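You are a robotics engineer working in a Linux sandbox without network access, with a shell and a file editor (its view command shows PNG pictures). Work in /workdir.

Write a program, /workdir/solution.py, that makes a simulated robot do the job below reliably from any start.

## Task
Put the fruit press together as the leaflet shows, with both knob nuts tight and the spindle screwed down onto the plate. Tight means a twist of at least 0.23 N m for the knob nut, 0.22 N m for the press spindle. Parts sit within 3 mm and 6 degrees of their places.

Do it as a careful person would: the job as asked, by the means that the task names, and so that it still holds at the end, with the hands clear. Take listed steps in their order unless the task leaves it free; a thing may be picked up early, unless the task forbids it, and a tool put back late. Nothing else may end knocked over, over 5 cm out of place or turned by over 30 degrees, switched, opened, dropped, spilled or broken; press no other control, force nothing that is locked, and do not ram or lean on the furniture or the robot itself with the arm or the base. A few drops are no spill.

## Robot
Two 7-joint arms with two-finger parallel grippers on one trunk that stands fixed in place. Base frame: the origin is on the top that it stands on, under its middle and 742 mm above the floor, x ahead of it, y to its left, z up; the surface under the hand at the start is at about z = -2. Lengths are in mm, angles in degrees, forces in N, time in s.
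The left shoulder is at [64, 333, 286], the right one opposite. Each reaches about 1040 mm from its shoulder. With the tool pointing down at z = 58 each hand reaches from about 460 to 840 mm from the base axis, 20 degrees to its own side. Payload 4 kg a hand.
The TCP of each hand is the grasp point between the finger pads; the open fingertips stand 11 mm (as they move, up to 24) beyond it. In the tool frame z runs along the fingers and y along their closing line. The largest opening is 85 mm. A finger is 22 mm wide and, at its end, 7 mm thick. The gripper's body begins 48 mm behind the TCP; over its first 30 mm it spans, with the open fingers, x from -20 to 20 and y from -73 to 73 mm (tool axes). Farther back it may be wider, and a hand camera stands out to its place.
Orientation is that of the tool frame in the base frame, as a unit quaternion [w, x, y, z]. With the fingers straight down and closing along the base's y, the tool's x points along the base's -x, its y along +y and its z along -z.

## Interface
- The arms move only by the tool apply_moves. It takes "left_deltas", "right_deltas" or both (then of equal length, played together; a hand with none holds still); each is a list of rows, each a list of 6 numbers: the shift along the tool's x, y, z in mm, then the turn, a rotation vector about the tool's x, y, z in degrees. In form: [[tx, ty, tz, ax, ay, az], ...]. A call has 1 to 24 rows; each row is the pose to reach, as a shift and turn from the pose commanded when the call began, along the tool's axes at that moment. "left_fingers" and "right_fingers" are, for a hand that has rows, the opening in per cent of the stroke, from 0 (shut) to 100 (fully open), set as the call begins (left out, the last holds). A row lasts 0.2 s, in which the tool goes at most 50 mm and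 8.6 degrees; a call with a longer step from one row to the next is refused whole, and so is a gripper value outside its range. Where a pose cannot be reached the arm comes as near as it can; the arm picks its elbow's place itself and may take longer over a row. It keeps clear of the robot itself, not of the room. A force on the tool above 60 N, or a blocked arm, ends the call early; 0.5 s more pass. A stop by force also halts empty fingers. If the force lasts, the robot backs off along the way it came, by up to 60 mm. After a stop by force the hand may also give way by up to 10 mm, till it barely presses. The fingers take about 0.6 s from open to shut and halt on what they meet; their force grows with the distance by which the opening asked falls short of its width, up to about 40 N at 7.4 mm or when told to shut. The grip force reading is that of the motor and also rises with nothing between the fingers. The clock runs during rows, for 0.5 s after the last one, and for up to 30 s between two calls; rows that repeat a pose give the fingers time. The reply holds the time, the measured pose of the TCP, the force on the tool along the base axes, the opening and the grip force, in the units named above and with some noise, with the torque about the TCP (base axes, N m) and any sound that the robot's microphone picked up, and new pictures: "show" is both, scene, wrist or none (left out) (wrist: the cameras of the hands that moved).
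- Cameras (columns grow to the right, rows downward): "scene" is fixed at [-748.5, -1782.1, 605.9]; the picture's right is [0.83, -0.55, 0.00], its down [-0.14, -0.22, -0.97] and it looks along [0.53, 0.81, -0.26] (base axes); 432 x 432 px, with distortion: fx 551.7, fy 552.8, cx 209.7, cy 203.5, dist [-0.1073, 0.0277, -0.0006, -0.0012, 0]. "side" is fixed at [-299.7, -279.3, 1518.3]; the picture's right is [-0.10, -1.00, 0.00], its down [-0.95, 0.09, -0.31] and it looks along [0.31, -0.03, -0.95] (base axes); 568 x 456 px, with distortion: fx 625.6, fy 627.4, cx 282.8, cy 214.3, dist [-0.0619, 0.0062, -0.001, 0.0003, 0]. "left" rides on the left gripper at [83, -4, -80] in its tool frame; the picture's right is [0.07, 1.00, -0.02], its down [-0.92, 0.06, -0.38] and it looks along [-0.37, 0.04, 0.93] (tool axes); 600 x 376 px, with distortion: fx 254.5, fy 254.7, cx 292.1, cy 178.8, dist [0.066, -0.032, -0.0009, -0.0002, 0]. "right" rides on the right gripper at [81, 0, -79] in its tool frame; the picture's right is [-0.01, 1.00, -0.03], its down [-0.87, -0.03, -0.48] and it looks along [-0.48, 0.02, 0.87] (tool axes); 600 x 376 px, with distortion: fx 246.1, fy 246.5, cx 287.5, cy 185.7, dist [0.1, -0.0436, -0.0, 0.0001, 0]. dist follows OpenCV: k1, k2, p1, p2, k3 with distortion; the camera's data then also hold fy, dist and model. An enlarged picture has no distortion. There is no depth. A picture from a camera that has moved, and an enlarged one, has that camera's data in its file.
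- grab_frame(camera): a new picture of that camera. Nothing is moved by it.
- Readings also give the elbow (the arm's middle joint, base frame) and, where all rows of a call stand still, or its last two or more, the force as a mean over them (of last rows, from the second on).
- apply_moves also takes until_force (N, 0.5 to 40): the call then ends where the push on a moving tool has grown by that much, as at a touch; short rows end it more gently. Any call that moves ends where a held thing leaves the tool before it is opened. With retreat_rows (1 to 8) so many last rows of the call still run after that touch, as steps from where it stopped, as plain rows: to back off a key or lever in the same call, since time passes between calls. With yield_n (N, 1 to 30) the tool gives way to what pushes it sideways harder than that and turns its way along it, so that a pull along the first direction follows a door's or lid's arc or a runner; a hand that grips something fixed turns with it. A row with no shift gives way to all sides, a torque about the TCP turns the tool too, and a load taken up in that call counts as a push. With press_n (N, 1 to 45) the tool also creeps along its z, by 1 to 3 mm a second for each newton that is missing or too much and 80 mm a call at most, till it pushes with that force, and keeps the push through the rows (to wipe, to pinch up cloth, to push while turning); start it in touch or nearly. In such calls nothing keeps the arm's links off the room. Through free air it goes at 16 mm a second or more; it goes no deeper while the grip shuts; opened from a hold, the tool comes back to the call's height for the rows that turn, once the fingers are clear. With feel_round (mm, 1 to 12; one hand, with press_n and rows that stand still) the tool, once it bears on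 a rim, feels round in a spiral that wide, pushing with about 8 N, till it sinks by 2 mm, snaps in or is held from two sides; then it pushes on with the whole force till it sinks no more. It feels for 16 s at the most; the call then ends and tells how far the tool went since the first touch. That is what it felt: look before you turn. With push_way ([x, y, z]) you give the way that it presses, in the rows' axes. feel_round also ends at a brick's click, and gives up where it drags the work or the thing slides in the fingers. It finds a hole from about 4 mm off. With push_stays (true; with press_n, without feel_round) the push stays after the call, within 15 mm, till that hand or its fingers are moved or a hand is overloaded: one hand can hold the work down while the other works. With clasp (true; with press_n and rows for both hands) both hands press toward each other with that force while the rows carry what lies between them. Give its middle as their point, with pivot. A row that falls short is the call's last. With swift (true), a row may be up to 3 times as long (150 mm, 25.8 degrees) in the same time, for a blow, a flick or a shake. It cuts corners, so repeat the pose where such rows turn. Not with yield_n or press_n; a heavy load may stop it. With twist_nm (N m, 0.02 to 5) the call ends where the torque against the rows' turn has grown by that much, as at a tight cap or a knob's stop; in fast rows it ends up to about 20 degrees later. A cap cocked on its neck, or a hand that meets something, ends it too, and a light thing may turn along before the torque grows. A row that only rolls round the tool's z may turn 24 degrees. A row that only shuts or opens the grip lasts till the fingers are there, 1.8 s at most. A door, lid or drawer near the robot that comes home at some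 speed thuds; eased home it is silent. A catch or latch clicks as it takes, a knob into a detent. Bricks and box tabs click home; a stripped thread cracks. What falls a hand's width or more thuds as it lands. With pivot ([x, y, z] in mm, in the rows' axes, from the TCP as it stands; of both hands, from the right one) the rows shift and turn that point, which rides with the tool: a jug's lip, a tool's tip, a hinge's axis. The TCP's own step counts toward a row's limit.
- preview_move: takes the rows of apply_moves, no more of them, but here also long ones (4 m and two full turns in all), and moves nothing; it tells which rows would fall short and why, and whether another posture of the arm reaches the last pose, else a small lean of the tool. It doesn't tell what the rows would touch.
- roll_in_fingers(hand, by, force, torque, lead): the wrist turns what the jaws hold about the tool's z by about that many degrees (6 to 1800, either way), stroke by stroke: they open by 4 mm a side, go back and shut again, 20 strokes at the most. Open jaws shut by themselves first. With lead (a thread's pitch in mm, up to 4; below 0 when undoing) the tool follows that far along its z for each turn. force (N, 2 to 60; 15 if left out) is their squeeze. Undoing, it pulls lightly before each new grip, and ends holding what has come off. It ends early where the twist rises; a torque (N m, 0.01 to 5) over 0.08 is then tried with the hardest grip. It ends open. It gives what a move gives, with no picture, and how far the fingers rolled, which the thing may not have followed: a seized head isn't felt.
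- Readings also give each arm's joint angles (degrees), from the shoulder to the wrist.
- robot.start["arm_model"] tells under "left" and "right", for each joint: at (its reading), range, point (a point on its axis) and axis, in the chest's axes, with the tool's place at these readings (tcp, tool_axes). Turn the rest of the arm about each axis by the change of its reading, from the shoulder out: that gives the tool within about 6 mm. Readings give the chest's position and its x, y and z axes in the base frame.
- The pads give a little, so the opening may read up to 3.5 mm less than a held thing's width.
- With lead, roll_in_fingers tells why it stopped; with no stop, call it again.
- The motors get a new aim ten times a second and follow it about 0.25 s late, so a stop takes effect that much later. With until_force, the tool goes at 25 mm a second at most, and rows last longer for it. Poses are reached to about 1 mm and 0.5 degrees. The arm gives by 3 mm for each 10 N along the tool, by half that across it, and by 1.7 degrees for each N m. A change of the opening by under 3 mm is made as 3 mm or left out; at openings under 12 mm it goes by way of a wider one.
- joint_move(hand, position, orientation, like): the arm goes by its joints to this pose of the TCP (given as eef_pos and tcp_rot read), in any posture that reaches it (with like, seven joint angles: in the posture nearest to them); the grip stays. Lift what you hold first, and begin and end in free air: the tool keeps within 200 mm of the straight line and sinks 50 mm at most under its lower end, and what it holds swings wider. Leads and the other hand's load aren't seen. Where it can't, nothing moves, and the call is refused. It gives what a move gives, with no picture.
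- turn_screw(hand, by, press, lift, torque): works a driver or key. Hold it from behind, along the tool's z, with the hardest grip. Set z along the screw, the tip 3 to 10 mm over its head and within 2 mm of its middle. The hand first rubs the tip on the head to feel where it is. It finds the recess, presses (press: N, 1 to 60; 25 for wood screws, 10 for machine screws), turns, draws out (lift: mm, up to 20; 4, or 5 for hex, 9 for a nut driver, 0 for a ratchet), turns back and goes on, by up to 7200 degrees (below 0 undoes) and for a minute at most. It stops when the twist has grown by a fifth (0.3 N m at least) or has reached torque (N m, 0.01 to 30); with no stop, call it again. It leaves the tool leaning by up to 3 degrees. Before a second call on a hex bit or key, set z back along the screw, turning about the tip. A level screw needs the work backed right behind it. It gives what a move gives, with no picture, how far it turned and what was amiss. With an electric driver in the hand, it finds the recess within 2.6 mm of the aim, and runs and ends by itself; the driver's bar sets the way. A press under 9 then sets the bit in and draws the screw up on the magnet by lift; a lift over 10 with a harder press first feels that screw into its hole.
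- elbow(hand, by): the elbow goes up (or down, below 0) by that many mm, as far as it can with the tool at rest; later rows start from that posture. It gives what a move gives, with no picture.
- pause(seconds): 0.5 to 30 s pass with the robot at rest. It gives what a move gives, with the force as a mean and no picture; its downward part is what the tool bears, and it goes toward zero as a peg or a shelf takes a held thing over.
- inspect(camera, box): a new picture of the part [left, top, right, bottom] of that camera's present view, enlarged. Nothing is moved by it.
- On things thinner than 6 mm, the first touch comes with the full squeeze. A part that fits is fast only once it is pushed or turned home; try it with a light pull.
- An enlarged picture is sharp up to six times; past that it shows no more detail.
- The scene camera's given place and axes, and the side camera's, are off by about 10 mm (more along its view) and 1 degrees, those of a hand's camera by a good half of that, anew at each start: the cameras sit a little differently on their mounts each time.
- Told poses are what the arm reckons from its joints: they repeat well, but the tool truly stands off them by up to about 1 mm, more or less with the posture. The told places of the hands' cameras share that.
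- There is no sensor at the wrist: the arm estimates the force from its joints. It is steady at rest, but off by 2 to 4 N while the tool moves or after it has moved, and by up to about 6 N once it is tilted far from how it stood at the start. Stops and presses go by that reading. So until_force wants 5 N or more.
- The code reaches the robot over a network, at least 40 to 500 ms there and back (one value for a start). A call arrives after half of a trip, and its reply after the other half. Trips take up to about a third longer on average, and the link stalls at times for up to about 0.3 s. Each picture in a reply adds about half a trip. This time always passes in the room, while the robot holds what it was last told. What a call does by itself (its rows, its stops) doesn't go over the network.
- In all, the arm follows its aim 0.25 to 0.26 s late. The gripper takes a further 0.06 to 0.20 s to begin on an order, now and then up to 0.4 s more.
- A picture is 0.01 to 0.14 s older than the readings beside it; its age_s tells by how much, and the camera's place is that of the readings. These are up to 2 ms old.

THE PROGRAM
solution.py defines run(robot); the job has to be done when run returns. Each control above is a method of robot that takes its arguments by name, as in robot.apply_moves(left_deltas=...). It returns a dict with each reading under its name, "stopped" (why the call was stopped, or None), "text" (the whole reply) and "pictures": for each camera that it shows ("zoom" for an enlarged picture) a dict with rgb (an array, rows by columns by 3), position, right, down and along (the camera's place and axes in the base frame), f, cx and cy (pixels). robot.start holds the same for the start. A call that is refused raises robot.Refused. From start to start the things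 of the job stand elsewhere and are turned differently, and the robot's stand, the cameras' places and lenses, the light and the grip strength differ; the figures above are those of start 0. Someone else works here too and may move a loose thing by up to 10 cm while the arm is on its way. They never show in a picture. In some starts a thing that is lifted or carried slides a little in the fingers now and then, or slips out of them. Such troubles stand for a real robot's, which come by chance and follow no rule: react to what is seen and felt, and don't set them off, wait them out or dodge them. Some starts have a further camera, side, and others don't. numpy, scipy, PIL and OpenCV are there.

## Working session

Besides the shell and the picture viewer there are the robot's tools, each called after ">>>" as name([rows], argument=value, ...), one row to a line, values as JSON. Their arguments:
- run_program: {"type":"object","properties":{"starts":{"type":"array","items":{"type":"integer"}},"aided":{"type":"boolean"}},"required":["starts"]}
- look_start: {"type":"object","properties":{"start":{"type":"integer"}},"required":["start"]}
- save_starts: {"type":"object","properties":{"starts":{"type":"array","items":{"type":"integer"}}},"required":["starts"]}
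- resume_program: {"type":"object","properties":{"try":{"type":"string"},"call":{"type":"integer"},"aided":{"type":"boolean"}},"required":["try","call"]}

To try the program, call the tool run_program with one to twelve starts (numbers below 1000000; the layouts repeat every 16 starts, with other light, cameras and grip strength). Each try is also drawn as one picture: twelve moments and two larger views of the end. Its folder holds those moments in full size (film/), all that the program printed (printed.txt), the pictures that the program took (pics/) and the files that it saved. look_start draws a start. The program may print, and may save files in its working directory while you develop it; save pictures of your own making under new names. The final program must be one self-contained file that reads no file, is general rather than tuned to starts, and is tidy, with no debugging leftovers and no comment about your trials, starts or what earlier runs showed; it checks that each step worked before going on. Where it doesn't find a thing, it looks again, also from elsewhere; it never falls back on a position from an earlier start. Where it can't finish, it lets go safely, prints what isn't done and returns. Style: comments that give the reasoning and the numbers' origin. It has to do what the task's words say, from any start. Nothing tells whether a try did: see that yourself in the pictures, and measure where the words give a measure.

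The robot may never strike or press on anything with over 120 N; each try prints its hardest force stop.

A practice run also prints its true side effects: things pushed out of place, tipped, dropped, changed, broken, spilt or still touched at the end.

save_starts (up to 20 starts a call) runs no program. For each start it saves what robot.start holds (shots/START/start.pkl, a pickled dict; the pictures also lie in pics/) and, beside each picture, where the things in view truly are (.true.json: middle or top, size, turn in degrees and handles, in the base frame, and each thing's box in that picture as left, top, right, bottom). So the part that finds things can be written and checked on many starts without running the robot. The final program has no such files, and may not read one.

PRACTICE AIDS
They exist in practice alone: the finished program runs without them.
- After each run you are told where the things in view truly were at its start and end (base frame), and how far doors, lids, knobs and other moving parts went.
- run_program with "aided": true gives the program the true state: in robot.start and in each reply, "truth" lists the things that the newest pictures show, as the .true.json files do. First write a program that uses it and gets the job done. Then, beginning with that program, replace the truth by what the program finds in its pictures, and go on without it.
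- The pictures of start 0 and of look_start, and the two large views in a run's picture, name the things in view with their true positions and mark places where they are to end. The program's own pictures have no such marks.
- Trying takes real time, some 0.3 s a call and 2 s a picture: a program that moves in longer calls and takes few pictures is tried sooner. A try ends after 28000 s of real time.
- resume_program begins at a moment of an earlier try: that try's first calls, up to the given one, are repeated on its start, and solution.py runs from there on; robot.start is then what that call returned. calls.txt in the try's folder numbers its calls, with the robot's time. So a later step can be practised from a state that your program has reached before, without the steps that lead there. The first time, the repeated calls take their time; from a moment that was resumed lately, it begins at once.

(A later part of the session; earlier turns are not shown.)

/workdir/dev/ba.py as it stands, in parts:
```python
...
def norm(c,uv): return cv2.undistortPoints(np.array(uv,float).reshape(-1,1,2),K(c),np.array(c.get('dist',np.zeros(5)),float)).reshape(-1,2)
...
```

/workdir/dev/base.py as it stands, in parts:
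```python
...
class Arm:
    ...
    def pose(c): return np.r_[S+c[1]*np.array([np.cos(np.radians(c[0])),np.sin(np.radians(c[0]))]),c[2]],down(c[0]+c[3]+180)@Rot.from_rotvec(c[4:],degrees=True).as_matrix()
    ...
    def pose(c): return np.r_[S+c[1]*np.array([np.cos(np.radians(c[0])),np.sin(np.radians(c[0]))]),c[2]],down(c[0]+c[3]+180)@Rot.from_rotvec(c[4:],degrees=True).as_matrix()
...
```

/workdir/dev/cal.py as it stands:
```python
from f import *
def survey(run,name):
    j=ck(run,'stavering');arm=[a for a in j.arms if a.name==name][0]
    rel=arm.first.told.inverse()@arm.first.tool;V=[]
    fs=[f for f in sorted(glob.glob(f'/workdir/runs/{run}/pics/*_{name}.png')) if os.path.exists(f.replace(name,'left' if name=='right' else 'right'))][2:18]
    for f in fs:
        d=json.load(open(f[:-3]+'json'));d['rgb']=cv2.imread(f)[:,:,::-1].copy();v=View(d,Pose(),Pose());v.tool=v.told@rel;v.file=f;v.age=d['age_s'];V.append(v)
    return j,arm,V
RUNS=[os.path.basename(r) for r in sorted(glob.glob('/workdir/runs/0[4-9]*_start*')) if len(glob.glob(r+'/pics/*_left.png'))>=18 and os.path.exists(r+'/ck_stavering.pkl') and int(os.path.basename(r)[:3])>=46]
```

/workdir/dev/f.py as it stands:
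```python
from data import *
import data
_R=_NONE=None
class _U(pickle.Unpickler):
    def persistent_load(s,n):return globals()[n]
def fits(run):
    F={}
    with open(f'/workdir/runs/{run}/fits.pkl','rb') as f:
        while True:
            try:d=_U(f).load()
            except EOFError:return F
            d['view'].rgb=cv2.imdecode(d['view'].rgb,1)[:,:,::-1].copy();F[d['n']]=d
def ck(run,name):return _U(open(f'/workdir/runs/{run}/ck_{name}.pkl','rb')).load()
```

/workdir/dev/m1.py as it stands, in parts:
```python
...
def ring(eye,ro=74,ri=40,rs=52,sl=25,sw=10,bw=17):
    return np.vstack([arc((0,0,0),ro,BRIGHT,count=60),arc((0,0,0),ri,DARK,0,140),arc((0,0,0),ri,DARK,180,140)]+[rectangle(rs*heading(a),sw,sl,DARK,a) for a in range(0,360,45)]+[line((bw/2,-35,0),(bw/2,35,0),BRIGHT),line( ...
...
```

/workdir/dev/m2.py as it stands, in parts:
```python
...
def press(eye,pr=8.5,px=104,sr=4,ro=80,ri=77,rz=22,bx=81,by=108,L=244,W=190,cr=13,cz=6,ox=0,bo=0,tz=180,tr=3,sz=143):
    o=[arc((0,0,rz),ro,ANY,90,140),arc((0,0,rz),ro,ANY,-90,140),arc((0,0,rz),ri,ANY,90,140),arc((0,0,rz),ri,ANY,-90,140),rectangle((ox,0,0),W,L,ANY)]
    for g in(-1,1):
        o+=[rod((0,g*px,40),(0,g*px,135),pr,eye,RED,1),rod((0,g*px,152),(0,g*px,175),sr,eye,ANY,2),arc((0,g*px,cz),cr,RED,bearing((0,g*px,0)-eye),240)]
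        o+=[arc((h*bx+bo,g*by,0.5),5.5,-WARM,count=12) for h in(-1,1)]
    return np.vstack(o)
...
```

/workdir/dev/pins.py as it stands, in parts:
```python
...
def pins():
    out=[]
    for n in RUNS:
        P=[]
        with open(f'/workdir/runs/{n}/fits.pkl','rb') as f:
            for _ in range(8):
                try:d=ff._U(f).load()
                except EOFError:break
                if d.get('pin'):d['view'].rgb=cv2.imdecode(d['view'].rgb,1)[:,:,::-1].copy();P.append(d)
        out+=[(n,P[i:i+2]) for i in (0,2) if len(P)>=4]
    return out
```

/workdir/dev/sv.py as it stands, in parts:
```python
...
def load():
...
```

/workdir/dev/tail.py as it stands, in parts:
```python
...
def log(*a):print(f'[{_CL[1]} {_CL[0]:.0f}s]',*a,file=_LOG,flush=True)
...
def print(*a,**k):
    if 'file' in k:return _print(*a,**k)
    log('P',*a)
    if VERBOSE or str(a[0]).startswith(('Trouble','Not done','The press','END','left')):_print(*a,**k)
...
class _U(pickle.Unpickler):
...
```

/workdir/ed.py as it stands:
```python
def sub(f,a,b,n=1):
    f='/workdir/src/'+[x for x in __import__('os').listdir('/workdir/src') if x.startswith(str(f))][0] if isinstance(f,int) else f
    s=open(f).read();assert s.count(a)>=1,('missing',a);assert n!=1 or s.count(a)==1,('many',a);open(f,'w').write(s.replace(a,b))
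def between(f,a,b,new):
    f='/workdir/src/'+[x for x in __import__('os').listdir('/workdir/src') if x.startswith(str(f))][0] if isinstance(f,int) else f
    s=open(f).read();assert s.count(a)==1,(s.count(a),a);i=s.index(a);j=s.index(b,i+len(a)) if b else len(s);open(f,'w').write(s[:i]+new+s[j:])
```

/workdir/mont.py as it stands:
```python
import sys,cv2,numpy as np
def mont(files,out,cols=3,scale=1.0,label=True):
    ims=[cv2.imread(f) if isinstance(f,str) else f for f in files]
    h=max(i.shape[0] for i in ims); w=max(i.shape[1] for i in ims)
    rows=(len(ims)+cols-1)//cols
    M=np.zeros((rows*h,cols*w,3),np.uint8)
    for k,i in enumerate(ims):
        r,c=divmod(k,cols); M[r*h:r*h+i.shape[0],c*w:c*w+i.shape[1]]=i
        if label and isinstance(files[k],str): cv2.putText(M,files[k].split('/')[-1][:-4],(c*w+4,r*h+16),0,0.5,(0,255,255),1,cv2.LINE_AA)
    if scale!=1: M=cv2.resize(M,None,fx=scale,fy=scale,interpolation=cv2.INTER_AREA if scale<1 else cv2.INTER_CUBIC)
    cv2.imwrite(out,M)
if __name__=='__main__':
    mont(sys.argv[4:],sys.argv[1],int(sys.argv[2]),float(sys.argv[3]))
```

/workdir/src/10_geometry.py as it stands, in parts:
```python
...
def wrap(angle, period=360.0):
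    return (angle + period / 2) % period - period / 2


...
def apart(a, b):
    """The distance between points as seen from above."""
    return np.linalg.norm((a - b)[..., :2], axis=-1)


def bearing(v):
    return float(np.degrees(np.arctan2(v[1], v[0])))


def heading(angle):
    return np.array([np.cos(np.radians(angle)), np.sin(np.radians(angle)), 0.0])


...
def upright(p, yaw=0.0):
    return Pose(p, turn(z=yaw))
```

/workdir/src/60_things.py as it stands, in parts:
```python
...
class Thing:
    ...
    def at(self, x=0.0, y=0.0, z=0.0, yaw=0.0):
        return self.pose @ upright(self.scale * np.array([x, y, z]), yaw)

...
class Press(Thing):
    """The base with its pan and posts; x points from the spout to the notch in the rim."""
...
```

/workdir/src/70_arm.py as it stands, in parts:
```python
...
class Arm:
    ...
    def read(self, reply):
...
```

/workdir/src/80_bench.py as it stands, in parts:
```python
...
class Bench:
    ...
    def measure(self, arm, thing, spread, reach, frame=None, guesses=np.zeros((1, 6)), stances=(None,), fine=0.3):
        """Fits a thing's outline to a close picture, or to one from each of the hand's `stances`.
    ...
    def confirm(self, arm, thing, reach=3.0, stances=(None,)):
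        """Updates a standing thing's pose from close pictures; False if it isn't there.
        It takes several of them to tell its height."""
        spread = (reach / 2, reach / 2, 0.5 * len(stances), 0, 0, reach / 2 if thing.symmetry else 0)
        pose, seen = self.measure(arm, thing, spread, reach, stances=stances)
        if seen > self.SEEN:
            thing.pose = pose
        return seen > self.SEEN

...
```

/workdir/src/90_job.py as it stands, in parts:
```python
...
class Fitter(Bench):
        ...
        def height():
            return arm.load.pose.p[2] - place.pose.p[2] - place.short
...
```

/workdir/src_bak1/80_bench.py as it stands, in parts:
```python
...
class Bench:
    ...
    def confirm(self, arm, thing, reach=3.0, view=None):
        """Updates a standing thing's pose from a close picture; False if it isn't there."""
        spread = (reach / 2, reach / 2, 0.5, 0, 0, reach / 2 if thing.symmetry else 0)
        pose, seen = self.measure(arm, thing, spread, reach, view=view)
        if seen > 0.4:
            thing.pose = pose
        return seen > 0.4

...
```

>>> run_program(starts=[28,25,18,19,21,23,27], aided=true)

```text
start 28: the program ran to its end; ended at 1755 s after 965 calls; force stops 0; side effects: none; picture: runs/060_start28/film.png
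truly, at the start (base frame, mm): stave ring middle [268.0, 15.0, 9.0], turned -57.0 degrees; stave middle [236.0, -441.0, 59.0], turned 120.0 degrees; stave middle [260.0, -482.0, 59.0], turned 116.0 degrees; stave middle [283.0, -524.0, 59.0], turned 123.0 degrees; stave middle [307.0, -566.0, 59.0], turned 120.0 degrees; stave middle [288.0, -411.0, 59.0], turned -60.0 degrees; stave middle [312.0, -453.0, 59.0], turned -60.0 degrees; stave middle [336.0, -494.0, 59.0], turned -60.0 degrees; stave middle [359.0, -536.0, 59.0], turned -60.0 degrees; iron hoop middle [497.0, -674.0, 9.0], turned -78.0 degrees; pressing plate middle [142.0, 160.0, 48.0], turned -35.0 degrees; cross beam middle [111.0, -226.0, 13.0], turned -52.0 degrees; knob nut middle [90.0, 95.0, 7.0], turned -35.0 degrees; knob nut middle [-29.0, 94.0, 7.0], turned -90.0 degrees; press spindle middle [600.0, -340.0, 50.0], turned 79.0 degrees; leaflet middle [556.0, 89.0, 136.0], turned -51.0 degrees
truly, at the end (base frame, mm): stave ring middle [379.0, -183.0, 34.0], turned -53.0 degrees; stave middle [328.0, -221.0, 85.0], turned 127.0 degrees; stave middle [363.0, -242.0, 85.0], turned 172.0 degrees; stave middle [423.0, -197.0, 85.0], turned -98.0 degrees; stave middle [402.0, -232.0, 85.0], turned -144.0 degrees; stave middle [413.0, -158.0, 85.0], turned -53.0 degrees; stave middle [378.0, -137.0, 85.0], turned -8.0 degrees; stave middle [318.0, -182.0, 85.0], turned 81.0 degrees; stave middle [338.0, -146.0, 85.0], turned 37.0 degrees; iron hoop middle [370.0, -189.0, 121.0], turned -19.0 degrees; pressing plate middle [370.0, -190.0, 95.0], turned -106.0 degrees; cross beam middle [370.0, -190.0, 175.0], turned -53.0 degrees; knob nut middle [429.0, -269.0, 191.0], turned -47.0 degrees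; knob nut middle [311.0, -110.0, 191.0], turned -136.0 degrees; press spindle middle [370.0, -190.0, 191.0], turned -60.0 degrees; leaflet middle [556.0, 89.0, 136.0], turned -51.0 degrees
The press is put together and tight.
END ring:2.1/0 stave8:2.5/0 hoop:2.5/1 plate:1.7/0 beam:1.7/0 nut2:1.8/0 spindle:2.2/0

start 25: the program ran to its end; ended at 1321 s after 801 calls; force stops 0; side effects: none; picture: runs/060_start25/film.png
truly, at the start (base frame, mm): stave ring middle [379.0, 36.0, 3.0], turned -91.0 degrees; stave middle [176.0, -386.0, 53.0], turned 125.0 degrees; stave middle [204.0, -426.0, 53.0], turned 125.0 degrees; stave middle [233.0, -466.0, 53.0], turned 125.0 degrees; stave middle [261.0, -506.0, 53.0], turned 125.0 degrees; stave middle [226.0, -351.0, 53.0], turned -55.0 degrees; stave middle [254.0, -391.0, 53.0], turned -55.0 degrees; stave middle [282.0, -431.0, 53.0], turned -55.0 degrees; stave middle [311.0, -471.0, 53.0], turned -55.0 degrees; iron hoop middle [329.0, -674.0, 2.0], turned -105.0 degrees; pressing plate middle [377.0, -381.0, 42.0], turned -69.0 degrees; cross beam middle [198.0, 20.0, 7.0], turned -88.0 degrees; knob nut middle [96.0, 177.0, 0.0], turned -120.0 degrees; knob nut middle [225.0, 289.0, 0.0], turned -86.0 degrees; press spindle middle [463.0, 188.0, 44.0], turned -138.0 degrees; leaflet middle [617.0, -234.0, 123.0], turned -95.0 degrees
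truly, at the end (base frame, mm): stave ring middle [372.0, -185.0, 28.0], turned -89.0 degrees; stave middle [361.0, -238.0, 79.0], turned -179.0 degrees; stave middle [415.0, -184.0, 79.0], turned -89.0 degrees; stave middle [324.0, -223.0, 79.0], turned 136.0 degrees; stave middle [399.0, -222.0, 79.0], turned -134.0 degrees; stave middle [308.0, -186.0, 79.0], turned 90.0 degrees; stave middle [398.0, -146.0, 79.0], turned -44.0 degrees; stave middle [323.0, -148.0, 79.0], turned 46.0 degrees; stave middle [360.0, -131.0, 79.0], turned 2.0 degrees; iron hoop middle [363.0, -186.0, 115.0], turned -22.0 degrees; pressing plate middle [377.0, -381.0, 42.0], turned -69.0 degrees; cross beam middle [198.0, 20.0, 7.0], turned -88.0 degrees; knob nut middle [96.0, 177.0, 0.0], turned -120.0 degrees; knob nut middle [225.0, 289.0, 0.0], turned -86.0 degrees; press spindle middle [463.0, 188.0, 44.0], turned -138.0 degrees; leaflet middle [617.0, -234.0, 123.0], turned -95.0 degrees
Trouble with the hoop: the hoop doesn't settle on the staves' shoulders
Trouble with the hoop: the ring isn't seen under the staves
Trouble with the hoop: the ring isn't seen under the staves
Not done: the hoop, the plate, the beam, knob nut 1, knob nut 2, the spindle
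END ring:1.5/0 stave8:3.1/1 hoop:1.4/0 plate:200.7/0 beam:310.5/0 nut2:440.6/0 spindle:413.4/0

start 18: the program ran to its end; ended at 1820 s after 1077 calls; force stops 0; side effects: none; picture: runs/060_start18/film.png
truly, at the start (base frame, mm): stave ring middle [361.0, 482.0, 10.0], turned -93.0 degrees; stave middle [199.0, 136.0, 59.0], turned 47.0 degrees; stave middle [166.0, 101.0, 59.0], turned 47.0 degrees; stave middle [133.0, 66.0, 59.0], turned 50.0 degrees; stave middle [100.0, 31.0, 59.0], turned 42.0 degrees; stave middle [242.0, 95.0, 59.0], turned -133.0 degrees; stave middle [209.0, 60.0, 59.0], turned -133.0 degrees; stave middle [176.0, 25.0, 59.0], turned -133.0 degrees; stave middle [144.0, -10.0, 59.0], turned -133.0 degrees; iron hoop middle [334.0, -195.0, 9.0], turned -114.0 degrees; pressing plate middle [521.0, 636.0, 48.0], turned -102.0 degrees; cross beam middle [194.0, 442.0, 14.0], turned -97.0 degrees; knob nut middle [238.0, 705.0, 8.0], turned -90.0 degrees; knob nut middle [430.0, 670.0, 8.0], turned -83.0 degrees; press spindle middle [498.0, -45.0, 51.0], turned 33.0 degrees; spindle block middle [498.0, -45.0, 19.0], turned -115.0 degrees
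truly, at the end (base frame, mm): stave ring middle [396.0, 214.0, 35.0], turned -99.0 degrees; stave middle [394.0, 267.0, 85.0], turned -7.0 degrees; stave middle [355.0, 257.0, 85.0], turned 36.0 degrees; stave middle [334.0, 223.0, 85.0], turned 81.0 degrees; stave middle [343.0, 185.0, 85.0], turned 126.0 degrees; stave middle [416.0, 173.0, 85.0], turned -144.0 degrees; stave middle [428.0, 247.0, 85.0], turned -53.0 degrees; stave middle [437.0, 207.0, 85.0], turned -99.0 degrees; stave middle [378.0, 163.0, 85.0], turned 172.0 degrees; iron hoop middle [388.0, 215.0, 120.0], turned -59.0 degrees; pressing plate middle [385.0, 215.0, 95.0], turned -87.0 degrees; cross beam middle [386.0, 214.0, 175.0], turned 81.0 degrees; knob nut middle [370.0, 117.0, 191.0], turned 154.0 degrees; knob nut middle [401.0, 312.0, 191.0], turned 178.0 degrees; press spindle middle [386.0, 214.0, 191.0], turned 138.0 degrees; leaflet middle [709.0, 259.0, 126.0], turned -98.0 degrees
Trouble with the plate: the plate doesn't stay in the basket's middle
The press is put together and tight.
END ring:0.9/0 stave8:1.7/0 hoop:1.9/0 plate:1.3/0 beam:1.1/0 nut2:1.4/0 spindle:1.2/0

start 19: the program ran to its end; ended at 1739 s after 931 calls; force stops 0; side effects: none; picture: runs/060_start19/film.png
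truly, at the start (base frame, mm): stave ring middle [328.0, 536.0, 8.0], turned -80.0 degrees; stave middle [126.0, 158.0, 59.0], turned 90.0 degrees; stave middle [126.0, 109.0, 59.0], turned 90.0 degrees; stave middle [126.0, 60.0, 59.0], turned 90.0 degrees; stave middle [125.0, 12.0, 59.0], turned 90.0 degrees; stave middle [187.0, 158.0, 59.0], turned -91.0 degrees; stave middle [187.0, 109.0, 59.0], turned -90.0 degrees; stave middle [187.0, 60.0, 59.0], turned -90.0 degrees; stave middle [186.0, 11.0, 59.0], turned -90.0 degrees; iron hoop middle [198.0, -107.0, 8.0], turned -79.0 degrees; pressing plate middle [388.0, 660.0, 47.0], turned -96.0 degrees; cross beam middle [120.0, 592.0, 13.0], turned -99.0 degrees; knob nut middle [199.0, 781.0, 6.0], turned -71.0 degrees; knob nut middle [311.0, 777.0, 6.0], turned -99.0 degrees; press spindle middle [468.0, 46.0, 50.0], turned 52.0 degrees; spindle block middle [468.0, 46.0, 17.0], turned -77.0 degrees
truly, at the end (base frame, mm): stave ring middle [355.0, 281.0, 34.0], turned -92.0 degrees; stave middle [290.0, 283.0, 85.0], turned 88.0 degrees; stave middle [305.0, 245.0, 85.0], turned 133.0 degrees; stave middle [381.0, 242.0, 85.0], turned -137.0 degrees; stave middle [343.0, 228.0, 85.0], turned 178.0 degrees; stave middle [398.0, 280.0, 85.0], turned -92.0 degrees; stave middle [383.0, 318.0, 85.0], turned -47.0 degrees; stave middle [307.0, 321.0, 85.0], turned 43.0 degrees; stave middle [346.0, 335.0, 85.0], turned -2.0 degrees; iron hoop middle [343.0, 280.0, 121.0], turned -20.0 degrees; pressing plate middle [345.0, 281.0, 95.0], turned -161.0 degrees; cross beam middle [344.0, 281.0, 177.0], turned 88.0 degrees; knob nut middle [348.0, 382.0, 194.0], turned 6.0 degrees; knob nut middle [339.0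, 181.0, 194.0], turned -42.0 degrees; press spindle middle [344.0, 281.0, 193.0], turned -98.0 degrees; leaflet middle [629.0, 350.0, 137.0], turned -88.0 degrees
Trouble with finding the parts: it found no way there; nothing moved
The press is put together and tight.
END ring:0.9/0 stave8:1.9/1 hoop:1.5/0 plate:1.5/0 beam:0.5/0 nut2:0.7/0 spindle:0.7/0

start 21: the program ran to its end; ended at 1651 s after 844 calls; force stops 0; side effects: none; picture: runs/060_start21/film.png
truly, at the start (base frame, mm): stave ring middle [270.0, -593.0, 3.0], turned -67.0 degrees; stave middle [183.0, -312.0, 52.0], turned 97.0 degrees; stave middle [189.0, -359.0, 52.0], turned 100.0 degrees; stave middle [195.0, -407.0, 52.0], turned 97.0 degrees; stave middle [200.0, -455.0, 52.0], turned 97.0 degrees; stave middle [242.0, -304.0, 52.0], turned -83.0 degrees; stave middle [248.0, -352.0, 52.0], turned -83.0 degrees; stave middle [254.0, -399.0, 52.0], turned -83.0 degrees; stave middle [260.0, -447.0, 52.0], turned -83.0 degrees; iron hoop middle [329.0, 95.0, 2.0], turned -63.0 degrees; pressing plate middle [505.0, -349.0, 41.0], turned -81.0 degrees; cross beam middle [149.0, 52.0, 7.0], turned -65.0 degrees; knob nut middle [146.0, 295.0, 0.0], turned -95.0 degrees; knob nut middle [226.0, 196.0, 0.0], turned -85.0 degrees; press spindle middle [300.0, 255.0, 43.0], turned -97.0 degrees; leaflet middle [573.0, -2.0, 129.0], turned -72.0 degrees
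truly, at the end (base frame, mm): stave ring middle [382.0, -119.0, 28.0], turned -78.0 degrees; stave middle [383.0, -172.0, 78.0], turned -168.0 degrees; stave middle [361.0, -69.0, 78.0], turned 11.0 degrees; stave middle [423.0, -110.0, 78.0], turned -78.0 degrees; stave middle [417.0, -150.0, 78.0], turned -122.0 degrees; stave middle [401.0, -77.0, 78.0], turned -33.0 degrees; stave middle [321.0, -132.0, 78.0], turned 102.0 degrees; stave middle [344.0, -165.0, 78.0], turned 147.0 degrees; stave middle [328.0, -92.0, 78.0], turned 57.0 degrees; iron hoop middle [371.0, -121.0, 114.0], turned -87.0 degrees; pressing plate middle [372.0, -122.0, 88.0], turned -49.0 degrees; cross beam middle [372.0, -121.0, 168.0], turned -78.0 degrees; knob nut middle [352.0, -24.0, 185.0], turned 15.0 degrees; knob nut middle [392.0, -218.0, 185.0], turned -54.0 degrees; press spindle middle [372.0, -121.0, 184.0], turned 54.0 degrees; leaflet middle [573.0, -2.0, 129.0], turned -72.0 degrees
Trouble with knob nut 2: the knob nut slipped out of the fingers
The press is put together and tight.
END ring:0.8/0 stave8:1.2/0 hoop:1.3/0 plate:1.4/0 beam:0.6/0 nut2:0.5/0 spindle:0.4/0

start 23: the program ran to its end; ended at 1587 s after 897 calls; force stops 0; side effects: none; picture: runs/060_start23/film.png
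truly, at the start (base frame, mm): stave ring middle [352.0, 54.0, 9.0], turned -104.0 degrees; stave middle [177.0, -310.0, 58.0], turned 141.0 degrees; stave middle [214.0, -340.0, 58.0], turned 141.0 degrees; stave middle [250.0, -370.0, 58.0], turned 141.0 degrees; stave middle [287.0, -400.0, 58.0], turned 141.0 degrees; stave middle [214.0, -264.0, 58.0], turned -39.0 degrees; stave middle [251.0, -294.0, 58.0], turned -39.0 degrees; stave middle [288.0, -324.0, 58.0], turned -39.0 degrees; stave middle [325.0, -354.0, 58.0], turned -39.0 degrees; iron hoop middle [323.0, -559.0, 9.0], turned -64.0 degrees; pressing plate middle [318.0, 266.0, 47.0], turned -96.0 degrees; cross beam middle [126.0, -34.0, 13.0], turned -69.0 degrees; knob nut middle [136.0, 201.0, 7.0], turned -50.0 degrees; knob nut middle [188.0, 212.0, 7.0], turned -121.0 degrees; press spindle middle [441.0, -430.0, 49.0], turned -33.0 degrees; leaflet middle [632.0, -96.0, 136.0], turned -79.0 degrees
truly, at the end (base frame, mm): stave ring middle [395.0, -155.0, 34.0], turned -81.0 degrees; stave middle [393.0, -209.0, 83.0], turned -170.0 degrees; stave middle [436.0, -148.0, 83.0], turned -81.0 degrees; stave middle [427.0, -187.0, 83.0], turned -125.0 degrees; stave middle [354.0, -199.0, 83.0], turned 144.0 degrees; stave middle [375.0, -106.0, 83.0], turned 9.0 degrees; stave middle [332.0, -166.0, 83.0], turned 99.0 degrees; stave middle [415.0, -115.0, 83.0], turned -36.0 degrees; stave middle [342.0, -127.0, 83.0], turned 54.0 degrees; iron hoop middle [384.0, -157.0, 119.0], turned 9.0 degrees; pressing plate middle [385.0, -157.0, 93.0], turned -126.0 degrees; cross beam middle [385.0, -157.0, 173.0], turned -80.0 degrees; knob nut middle [368.0, -61.0, 189.0], turned 32.0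 degrees; knob nut middle [401.0, -254.0, 189.0], turned -44.0 degrees; press spindle middle [385.0, -157.0, 188.0], turned 22.0 degrees; leaflet middle [632.0, -96.0, 136.0], turned -79.0 degrees
Trouble with the stave ring: the stave ring had to be looked for
The press is put together and tight.
END ring:1.1/0 stave8:1.6/0 hoop:1.2/0 plate:0.8/0 beam:0.9/0 nut2:0.7/0 spindle:0.9/0

start 27: the program ran to its end; ended at 1059 s after 652 calls; force stops 0; side effects: none; picture: runs/060_start27/film.png
truly, at the start (base frame, mm): stave ring middle [232.0, -472.0, 5.0], turned -61.0 degrees; stave middle [191.0, -167.0, 53.0], turned 102.0 degrees; stave middle [200.0, -212.0, 53.0], turned 102.0 degrees; stave middle [209.0, -257.0, 53.0], turned 102.0 degrees; stave middle [219.0, -303.0, 53.0], turned 102.0 degrees; stave middle [247.0, -155.0, 53.0], turned -78.0 degrees; stave middle [257.0, -200.0, 53.0], turned -78.0 degrees; stave middle [266.0, -246.0, 53.0], turned -78.0 degrees; stave middle [276.0, -291.0, 53.0], turned -78.0 degrees; iron hoop middle [411.0, 219.0, 4.0], turned -39.0 degrees; pressing plate middle [364.0, 338.0, 42.0], turned -100.0 degrees; cross beam middle [127.0, 122.0, 9.0], turned -77.0 degrees; knob nut middle [167.0, 274.0, 2.0], turned -90.0 degrees; knob nut middle [111.0, 403.0, 2.0], turned -98.0 degrees; press spindle middle [437.0, -336.0, 44.0], turned 177.0 degrees; spindle block middle [437.0, -336.0, 14.0], turned -101.0 degrees
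truly, at the end (base frame, mm): stave ring middle [371.0, -58.0, 29.0], turned -80.0 degrees; stave middle [331.0, -102.0, 78.0], turned 144.0 degrees; stave middle [310.0, -68.0, 78.0], turned 100.0 degrees; stave middle [319.0, -30.0, 78.0], turned 55.0 degrees; stave middle [351.0, -10.0, 78.0], turned 10.0 degrees; stave middle [370.0, -110.0, 78.0], turned -170.0 degrees; stave middle [409.0, -52.0, 78.0], turned -80.0 degrees; stave middle [402.0, -89.0, 78.0], turned -124.0 degrees; stave middle [390.0, -18.0, 78.0], turned -35.0 degrees; iron hoop middle [360.0, -59.0, 112.0], turned -11.0 degrees; pressing plate middle [361.0, -59.0, 87.0], turned -131.0 degrees; cross beam middle [361.0, -59.0, 165.0], turned -80.0 degrees; knob nut middle [492.0, 488.0, 2.0], turned -2.0 degrees; knob nut middle [111.0, 403.0, 2.0], turned -98.0 degrees; press spindle middle [437.0, -336.0, 44.0], turned 177.0 degrees; spindle block middle [437.0, -336.0, 14.0], turned -101.0 degrees
Trouble with the stave ring: the stave ring slipped out of the fingers
Trouble with knob nut 1: the knob nut slipped out of the fingers
Trouble with knob nut 1: the knob nut is nowhere to be seen
Trouble with knob nut 1: the knob nut is nowhere to be seen
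Not done: knob nut 1, knob nut 2, the spindle
END ring:0.5/0 stave8:2.6/2 hoop:0.8/0 plate:0.6/0 beam:0.4/0 nut2:509.0/180 spindle:317.5/0
```

```bash
cd /workdir && cat > dev/p.sh <<'E'
#!/bin/bash
grep -E "P (hoop|pressed|pinched|plate|lean|Trouble|studs)" /workdir/runs/$1/log.txt | sed -E 's/ +/ /g; s/^\[([0-9]+) [^]]*\] P /\1 /; s/\[ /[/g; s/ \]/]/g; s/([0-9]\.[0-9])[0-9]+/\1/g; s/(pressed|pinched) ([^ ]+)( [04])? (\[[^]]*\]).*/\1 \2\3 \4/' | cut -c1-90 | tr '\n' ';' | sed -E 's/;([0-9]+ hoop)/\n\1/g; s/;[0-9]+ /; /g'; echo
E
chmod +x dev/p.sh; dev/p.sh 060_start25; grep "fit.*stave ring" runs/060_start25/log.txt | tail -22 | awk '{printf "%s:%s ",$4,$7}'; grep " end " runs/060_start25/log.txt | sed -E 's/ +/ /g; s/^\[[^]]*\] end //' | head -10 | tr '\n' ';'
```

```text
43 studs [363.7 -287.0 188.6] [359.8 -86.1 188.6] 0.9 -8.6 0.9
300 hoop [2.5 -6.6 19.3] [0.2 4.0] [1.3 -0.2] -1.6; pressed 89 [-0.0 7.8 -23.8]
321 hoop [6.0 -7.6 6.3] [-3.0 -5.6] [1.6 -0.9] -1.5; pressed -128 [-3.9 7.0 -12.3]
342 hoop [4.2 -3.3 -0.4] [-0.7 1.1] [0.7 1.5] -1.9; pinched 135 0 [-0.0 -0.3 0.3]
363 hoop [0.3 -0.3 0.2] [0.9 0.8] [0.7 1.8] -2.0; pressed -91 [0.9 1.2 -1.1]
385 hoop [1.2 1.9 -0.2] [0.7 0.0] [0.7 2.5] -2.0; pinched tab [-0.0 0.3 0.1]
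414 hoop [0.6 -0.5 -0.1] [0.6 0.5] [0.0 -0.0] -0.2; lean [-1.9 4.2 -0.0] 5; pressed 5 [2.9 -3.3 -0.2]
444 hoop [2.2 -1.9 0.9] [-1.2 1.8] [-0.2 0.0] -0.3; pressed 135 [0.0 1.6 -3.6]
465 hoop [2.0 -2.6 -0.6] [0.0 0.5] [0.1 -0.5] 0.8; pinched 135 0 [0.2 -0.0 -0.0]
486 hoop [2.1 -2.5 -0.7] [0.1 0.4] [-0.3 -0.1] 1.0; pressed -45 [-0.3 3.1 -0.1]
510 hoop [-0.1 0.0 -0.7] [0.3 0.3] [-1.6 1.6] 1.0; pinched 135 0 [0.2 0.2 0.3]
534 hoop [0.5 -0.2 -0.4] [0.0 0.3] [-1.7 1.7] -0.1; pressed -45 [0.8 1.4 0.0]
556 hoop [0.8 0.6 -0.6] [-0.4 -0.0] [-1.8 1.6] -0.2; pinched 180 0 [0.4 0.2 0.2]
577 hoop [-0.3 -0.7 -0.5] [-0.4 0.5] [-1.7 1.5] -0.1; pressed -46 [0.7 1.3 0.3]
599 hoop [0.1 0.3 -0.3] [0.2 -0.0] [-1.8 1.6] -0.1; pinched 135 0 [-0.1 -0.4 -0.2]
620 hoop [0.5 -0.1 -0.4] [-0.1 0.3] [-1.6 1.8] -0.0; pressed -45 [-0.0 0.8 -0.0]
642 hoop [0.2 0.3 -0.6] [0.3 0.3] [-1.7 1.5] -0.0; pinched 135 0 [0.3 -0.3 0.1]
663 hoop [0.4 -0.2 -0.7] [-0.4 0.0] [-1.7 1.8] -0.1; pressed -45 [0.0 0.8 0.2]
687 hoop [0.1 0.3 -0.5] [0.0 0.0] [-1.6 1.4] -0.1; pinched tab [-0.3 0.2 0.2]; Trouble with the hoop: the hoop doesn't settle on the staves' shoulders
716 hoop [1.7 -0.5 -0.4] [-0.2 0.4] [-0.1 0.9] -0.7; pressed -45 [-0.3 1.3 0.3]
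738 hoop [1.2 1.0 -0.7] [0.0 0.3] [-1.0 2.2] -0.6; pinched 135 0 [0.3 -0.4 0.1]
759 hoop [1.3 0.2 -0.6] [0.0 0.0] [-1.1 2.4] -0.8; pressed -45 [-0.4 1.1 0.0]; Trouble with the hoop: the ring isn't seen under the staves; Trouble with the hoop: the ring isn't seen under the staves;
100:0.71 106:0.62 112:0.61 118:0.64 124:0.63 138:0.65 144:0.68 150:0.65 156:0.68 162:0.71 168:0.71 174:0.74 180:0.69 186:0.73 192:0.70 198:0.68 204:0.73 210:0.64 216:0.70 222:0.50 228:0.34 234:0.35 stave ring [-0.53 1.41 -0.13] 0;stave [-1.83 2.54 -0.35] 0;stave [-0.69 1.58 -0.35] 0;stave [-0.42 2.46 -0.35] 0;stave [-1.63 2.01 -0.35] 0;stave [ 0.09 1.65 -0.35] 0;stave [-1.16 1.79 -0.35] 0;stave [ 0.04 1.24 -0.35] 1;stave [-0.75 1.74 -0.35] 0;iron hoop [ 1.18 0.59 -0.54] 0;
```

```bash
cd /workdir/dev && cat > t2.py <<'E'
from cal import *
import re
for n in RUNS:
    L=open(f'/workdir/runs/{n}/log.txt').read()
    if 'P hoop' not in L or n<'049':continue
    j=ck(n,'hoop');j0=ck(n,'stavering');seg=L[L.index('STEP the hoop'):];pre=seg[:seg.index('P hoop')]
    rel=re.findall(r"_fingers': [12]\d\.\d\} -> \[(.*?)\]",pre)[-1];p=np.array(eval(rel))
    H=[[np.array(x.split(),float) for x in re.findall(r'\[([^\]]*)\]',l)] for l in re.findall(r'P hoop (.*)',seg)]
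    ry=j.ring.pose.yaw;hi=(bearing(H[0][1])-ry)%360;off=(bearing(H[0][2]-H[0][0][:2])-ry)%360 if len(H[0])>2 else 0
    st=min(j.staves,key=lambda s:abs(wrap(bearing(s.pose.p-j.ring.pose.p)-ry-hi)))
    F=open(f'/workdir/runs/{n}/fits.pkl','rb');import f as ff
    for _ in range(40):
        T=[t for t in ff._U(F).load()['truth'] if t['name']=='stave']
        if len(T)==8:break
    k=int(np.argmin([apart(np.array(t['centre']),st.stood.p) for t in T]))
    a=(H[-1][0][:2]-H[-1][2])
    print(n[2:].replace('_start','/'),'grip',round((bearing(p-j.ring.pose.p)-ry)%360),'high',round(hi),'%.0f'%np.linalg.norm(H[0][1]),'from',round(off),'#',k,len(T),'iters',len(H),'end astray %.1f'%np.linalg.norm(a),round(wrap(bearing(a)-ry-hi)))
E
python3 t2.py; cd ..; dev/p.sh 060_start18 | cut -c1-150
```

```text
9/12 grip 0 high 279 4 from 305 # 3 8 iters 7 end astray 0.4 -64
9/8 grip 1 high 183 4 from 186 # 2 8 iters 5 end astray 2.3 23
9/9 grip 1 high 101 4 from 172 # 7 8 iters 4 end astray 1.1 163
1/10 grip 360 high 3 4 from 353 # 1 8 iters 11 end astray 1.1 145
1/11 grip 180 high 9 9 from 360 # 5 8 iters 5 end astray 0.5 167
1/14 grip 180 high 95 3 from 131 # 7 8 iters 7 end astray 1.2 -25
1/15 grip 0 high 120 8 from 115 # 7 8 iters 6 end astray 1.1 -144
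1/2 grip 360 high 265 6 from 267 # 4 8 iters 7 end astray 1.3 -78
1/7 grip 360 high 62 4 from 42 # 5 8 iters 11 end astray 1.3 -47
7/0 grip 1 high 311 4 from 313 # 2 8 iters 16 end astray 0.5 -83
7/11 grip 140 high 281 5 from 285 # 4 8 iters 3 end astray 1.4 -150
7/13 grip 140 high 89 4 from 84 # 3 8 iters 5 end astray 1.4 -107
7/15 grip 360 high 167 7 from 122 # 1 8 iters 3 end astray 0.6 179
7/3 grip 320 high 55 5 from 47 # 5 8 iters 7 end astray 1.2 -50
7/4 grip 0 high 326 9 from 10 # 1 8 iters 3 end astray 0.4 153
7/5 grip 140 high 136 3 from 141 # 7 8 iters 11 end astray 1.4 -157
8/16 grip 0 high 302 4 from 320 # 2 8 iters 15 end astray 0.4 91
8/17 grip 0 high 290 12 from 300 # 3 8 iters 8 end astray 1.8 93
8/20 grip 360 high 310 4 from 314 # 1 8 iters 5 end astray 1.2 38
8/22 grip 360 high 279 6 from 285 # 3 8 iters 5 end astray 1.4 103
8/24 grip 1 high 86 14 from 62 # 0 8 iters 5 end astray 0.8 139
8/28 grip 359 high 133 3 from 79 # 1 8 iters 3 end astray 1.0 70
0/18 grip 320 high 129 7 from 162 # 1 8 iters 10 end astray 1.8 -127
0/19 grip 320 high 56 9 from 359 # 5 8 iters 7 end astray 1.3 -178
0/21 grip 0 high 341 12 from 298 # 2 8 iters 6 end astray 0.3 -162
0/23 grip 0 high 303 5 from 308 # 2 8 iters 10 end astray 0.7 174
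0/25 grip 359 high 86 4 from 100 # 7 8 iters 21 end astray 3.3 -128
0/27 grip 0 high 57 4 from 49 # 7 8 iters 6 end astray 0.7 55
0/28 grip 359 high 62 3 from 54 # 5 8 iters 9 end astray 0.8 -36
42 studs [371.1 117.6 192.5] [401.4 312.3 192.2] 0.9 -1.3 0.9
333 hoop [5.5 -3.7 4.5] [-3.6 6.4] [0.7 -1.2] -1.5; pressed 133 [-3.2 2.8 -11.6]
354 hoop [0.6 1.1 -1.3] [-0.2 0.2] [1.6 0.0] -1.2; pressed 135 [2.6 -1.8 0.4]
376 hoop [2.0 -0.1 -1.] [0.0 0.6] [1.5 0.1] -1.1; pinched tab [-0.2 0.0 0.2]
407 hoop [1.0 0.2 -1.3] [0.3 0.1] [0.2 0.3] -0.4; lean [-0.8 0.6 -0.0] 46
458 hoop [1.5 0.1 -0.7] [0.6 -0.0] [0.5 0.3] -0.6; lean [-2.3 1.2 -0.0] 1; plate True [1.4 1.0 0.4]
512 hoop [1.7 0.4 -1.2] [0.3 -0.0] [0.1 0.5] -0.6; lean [-1.8 1.0 -0.0] 1; plate True [3.1 -2.1 -0.1]
569 hoop [2.0 0.1 -1.0] [0.4 -0.0] [0.2 0.7] -0.7; pressed 0 [0.3 -0.0 -0.2]
591 hoop [-0.4 1.0 -1.0] [0.5 -0.0] [-0.2 0.6] 1.0; lean [-1.3 0.9 -0.0] -137; plate True [1.7 -1.2 0.6]
652 hoop [1.6 0.5 -1.0] [0.3 -0.2] [0.0 0.7] -0.5; lean [-1.8 1.0 -0.0] 1; plate True [3.1 1.1 0.6]; Trouble with the plate: the plate doesn't stay in
711 hoop [1.7 0.8 -1.4] [0.0 -0.2] [-0.0 1.1] -0.5; lean [0.3 -1.3 0.0] -178; plate True [-0.4 -0.0 0.6];
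```

```bash
cd /workdir && grep -E "fit (210|216|222|228|234) " runs/060_start25/log.txt | sed -E 's/ +/ /g' | cut -c1-170; python3 mont.py v/a.png 3 0.8 runs/060_start25/f{214,215,216,226,227,228}.jpg
```

```text
[716 1196s] fit 210 stave ring 0.64 143 x [ 1.41 -0.61 -0.28 0. 0. -0.61] at [ 361.65 -185.71 16.3 ] yaw 0.4 lean 0.0 TRUE-fit [-0.4, -0.4, 0.5] tilt 0
[738 1225s] fit 216 stave ring 0.70 152 x [-0.83 1.39 -0.32 0. 0. 0.15] at [ 360.81 -184.32 15.99] yaw 0.5 lean 0.0 TRUE-fit [0.4, -0.8, 0.8] tilt 0
[759 1264s] fit 222 stave ring 0.50 148 x [-0.13 0.17 -1.47 0. 0. -0.23] at [ 360.68 -184.16 14.52] yaw 0.3 lean 0.0 TRUE-fit [0.5, -0.9, 2.3] tilt 0
[781 1296s] fit 228 stave ring 0.34 149 x [-0.31 1.07 -3.75 0. 0. -0.58] at [ 360.36 -183.08 10.77] yaw -0.3 lean 0.0 TRUE-fit [0.7, -1.9, 6.0] tilt 0
[797 1315s] fit 234 stave ring 0.35 149 x [-0.03 1.45 -1.83 0. 0. -0.24] at [ 360.65 -182.69 12.69] yaw 0.1 lean 0.0 TRUE-fit [0.4, -2.3, 4.1] tilt 0
```

View /workdir/v/a.png

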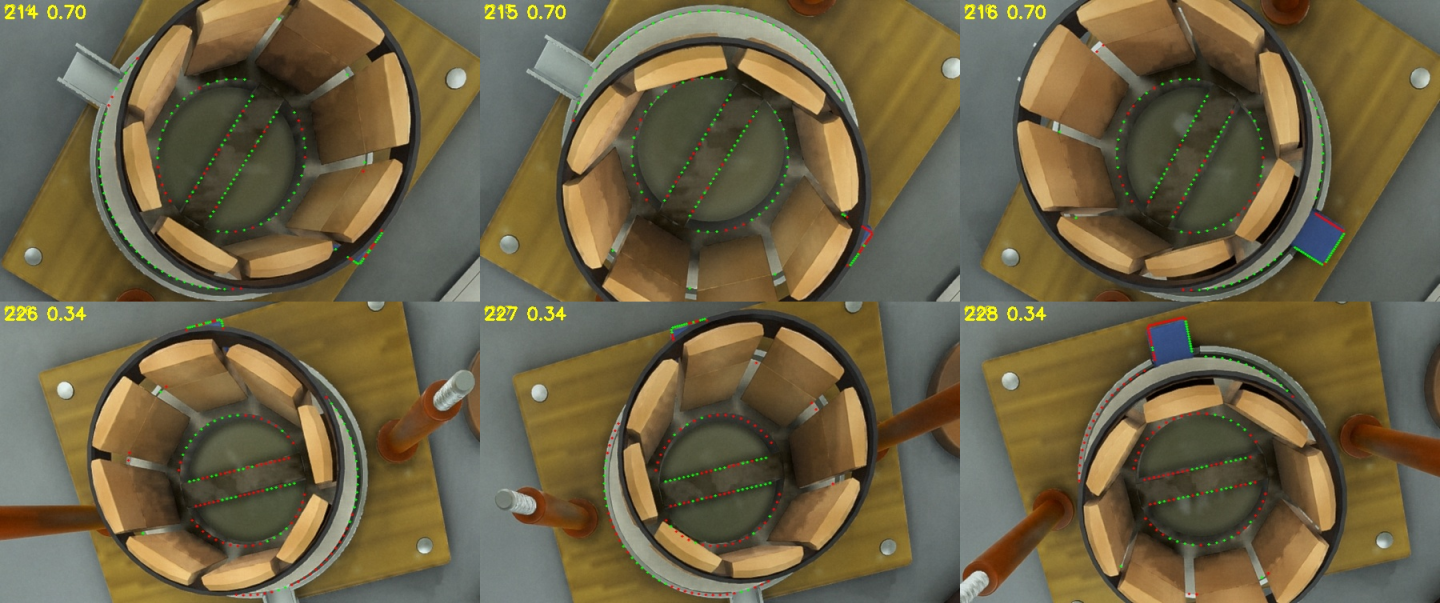

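```bash
cd /workdir && python3 - <<'E'
from ed import *
sub(80,'''        """Updates a standing thing's pose from close pictures; False if it isn't there.
        It takes several of them to tell its height."""
        spread = (reach / 2, reach / 2, 0.5 * len(stances), 0, 0,''','''        """Updates a standing thing's pose from a close picture; False if it isn't there."""
        spread = (reach / 2, reach / 2, 0.5, 0, 0,''')
E
cd dev; cat > t4.py <<'E'
from cal import *
class A:
    opening=85
    def go(s,*a):pass
    def zoom(s,*a):return next(s.it)
R={}
for n in [r for r in RUNS if r>'057' and r!='058_start28'][int(sys.argv[1])::2]:
    F=fits(n);K=[k for k,d in F.items() if d['thing'].name=='stave ring' and getattr(d['thing'],'filled',False)]
    j=ck(n,'stavering');seat=j.press.at(z=Press.FLOOR)
    for i in range(0,len(K),3):
        D=[F[k] for k in K[i:i+3]];j.things=D[0]['things'];ring=D[0]['thing'];last=ring.pose
        t=[t for t in D[0]['truth'] if t['name']=='stave ring'][0]
        for name,start,sp,reach,G in (('last',upright((*last.p[:2],seat.p[2]),last.yaw),(2,2,.5,0,0,2),4,np.zeros((1,6))),
                       ('multi',seat,(2,2,.5,0,0,2),3,np.array([(*r*heading(a),0,0,0) for r,a in [(0,0)]+[(2.2,a) for a in range(0,360,60)]])),
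                       ('seat',seat,(2,2,.3,0,0,2),5,np.zeros((1,6)))):
            arm=A();arm.it=iter(d['view'] for d in D);ring.pose=start
            pose,seen=j.measure(arm,ring,sp,reach,None,G,(None,)*3)
            R.setdefault(name,{}).setdefault(n,[]).append((seen,*(t['centre']-pose(ring.scale*np.array((11,0,11.5)))),wrap(t['yaw']+90-pose.yaw)))
pickle.dump(R,open(f'r{sys.argv[1]}.pkl','wb'))
E
export OMP_NUM_THREADS=1; python3 t4.py 0 & python3 t4.py 1; wait; python3 - <<'E'
import pickle,numpy as np
np.set_printoptions(precision=2,suppress=True)
a,b=[pickle.load(open(f'r{i}.pkl','rb')) for i in (0,1)]
for k in a:
    D={**a[k],**b[k]};X=np.vstack(list(D.values()));Y=np.vstack([np.array(v)-np.median(v,0) for v in D.values()])
    print(k,len(X),'seen',np.percentile(X[:,0],[0,2,10,50]),'rms',np.sqrt((X[:,1:]**2).mean(0)),'max',np.abs(X[:,1:]).max(0),'scatter',Y[:,1:].std(0),np.abs(Y[:,1:]).max(0))
E
```

```text
last 157 seen [0.44 0.46 0.54 0.65] rms [0.61 0.69 0.66 0.63] max [1.96 1.76 1.6  1.3 ] scatter [0.34 0.35 0.15 0.58] [1.15 1.29 0.75 1.47]
multi 157 seen [0.44 0.46 0.55 0.65] rms [0.62 0.68 0.67 0.61] max [1.95 1.96 1.6  1.24] scatter [0.35 0.32 0.15 0.55] [1.12 1.27 0.75 1.67]
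seat 157 seen [0.44 0.45 0.53 0.65] rms [0.61 0.68 0.58 0.65] max [1.96 1.75 1.39 1.25] scatter [0.34 0.33 0.08 0.6 ] [1.12 1.29 0.35 1.47]
```

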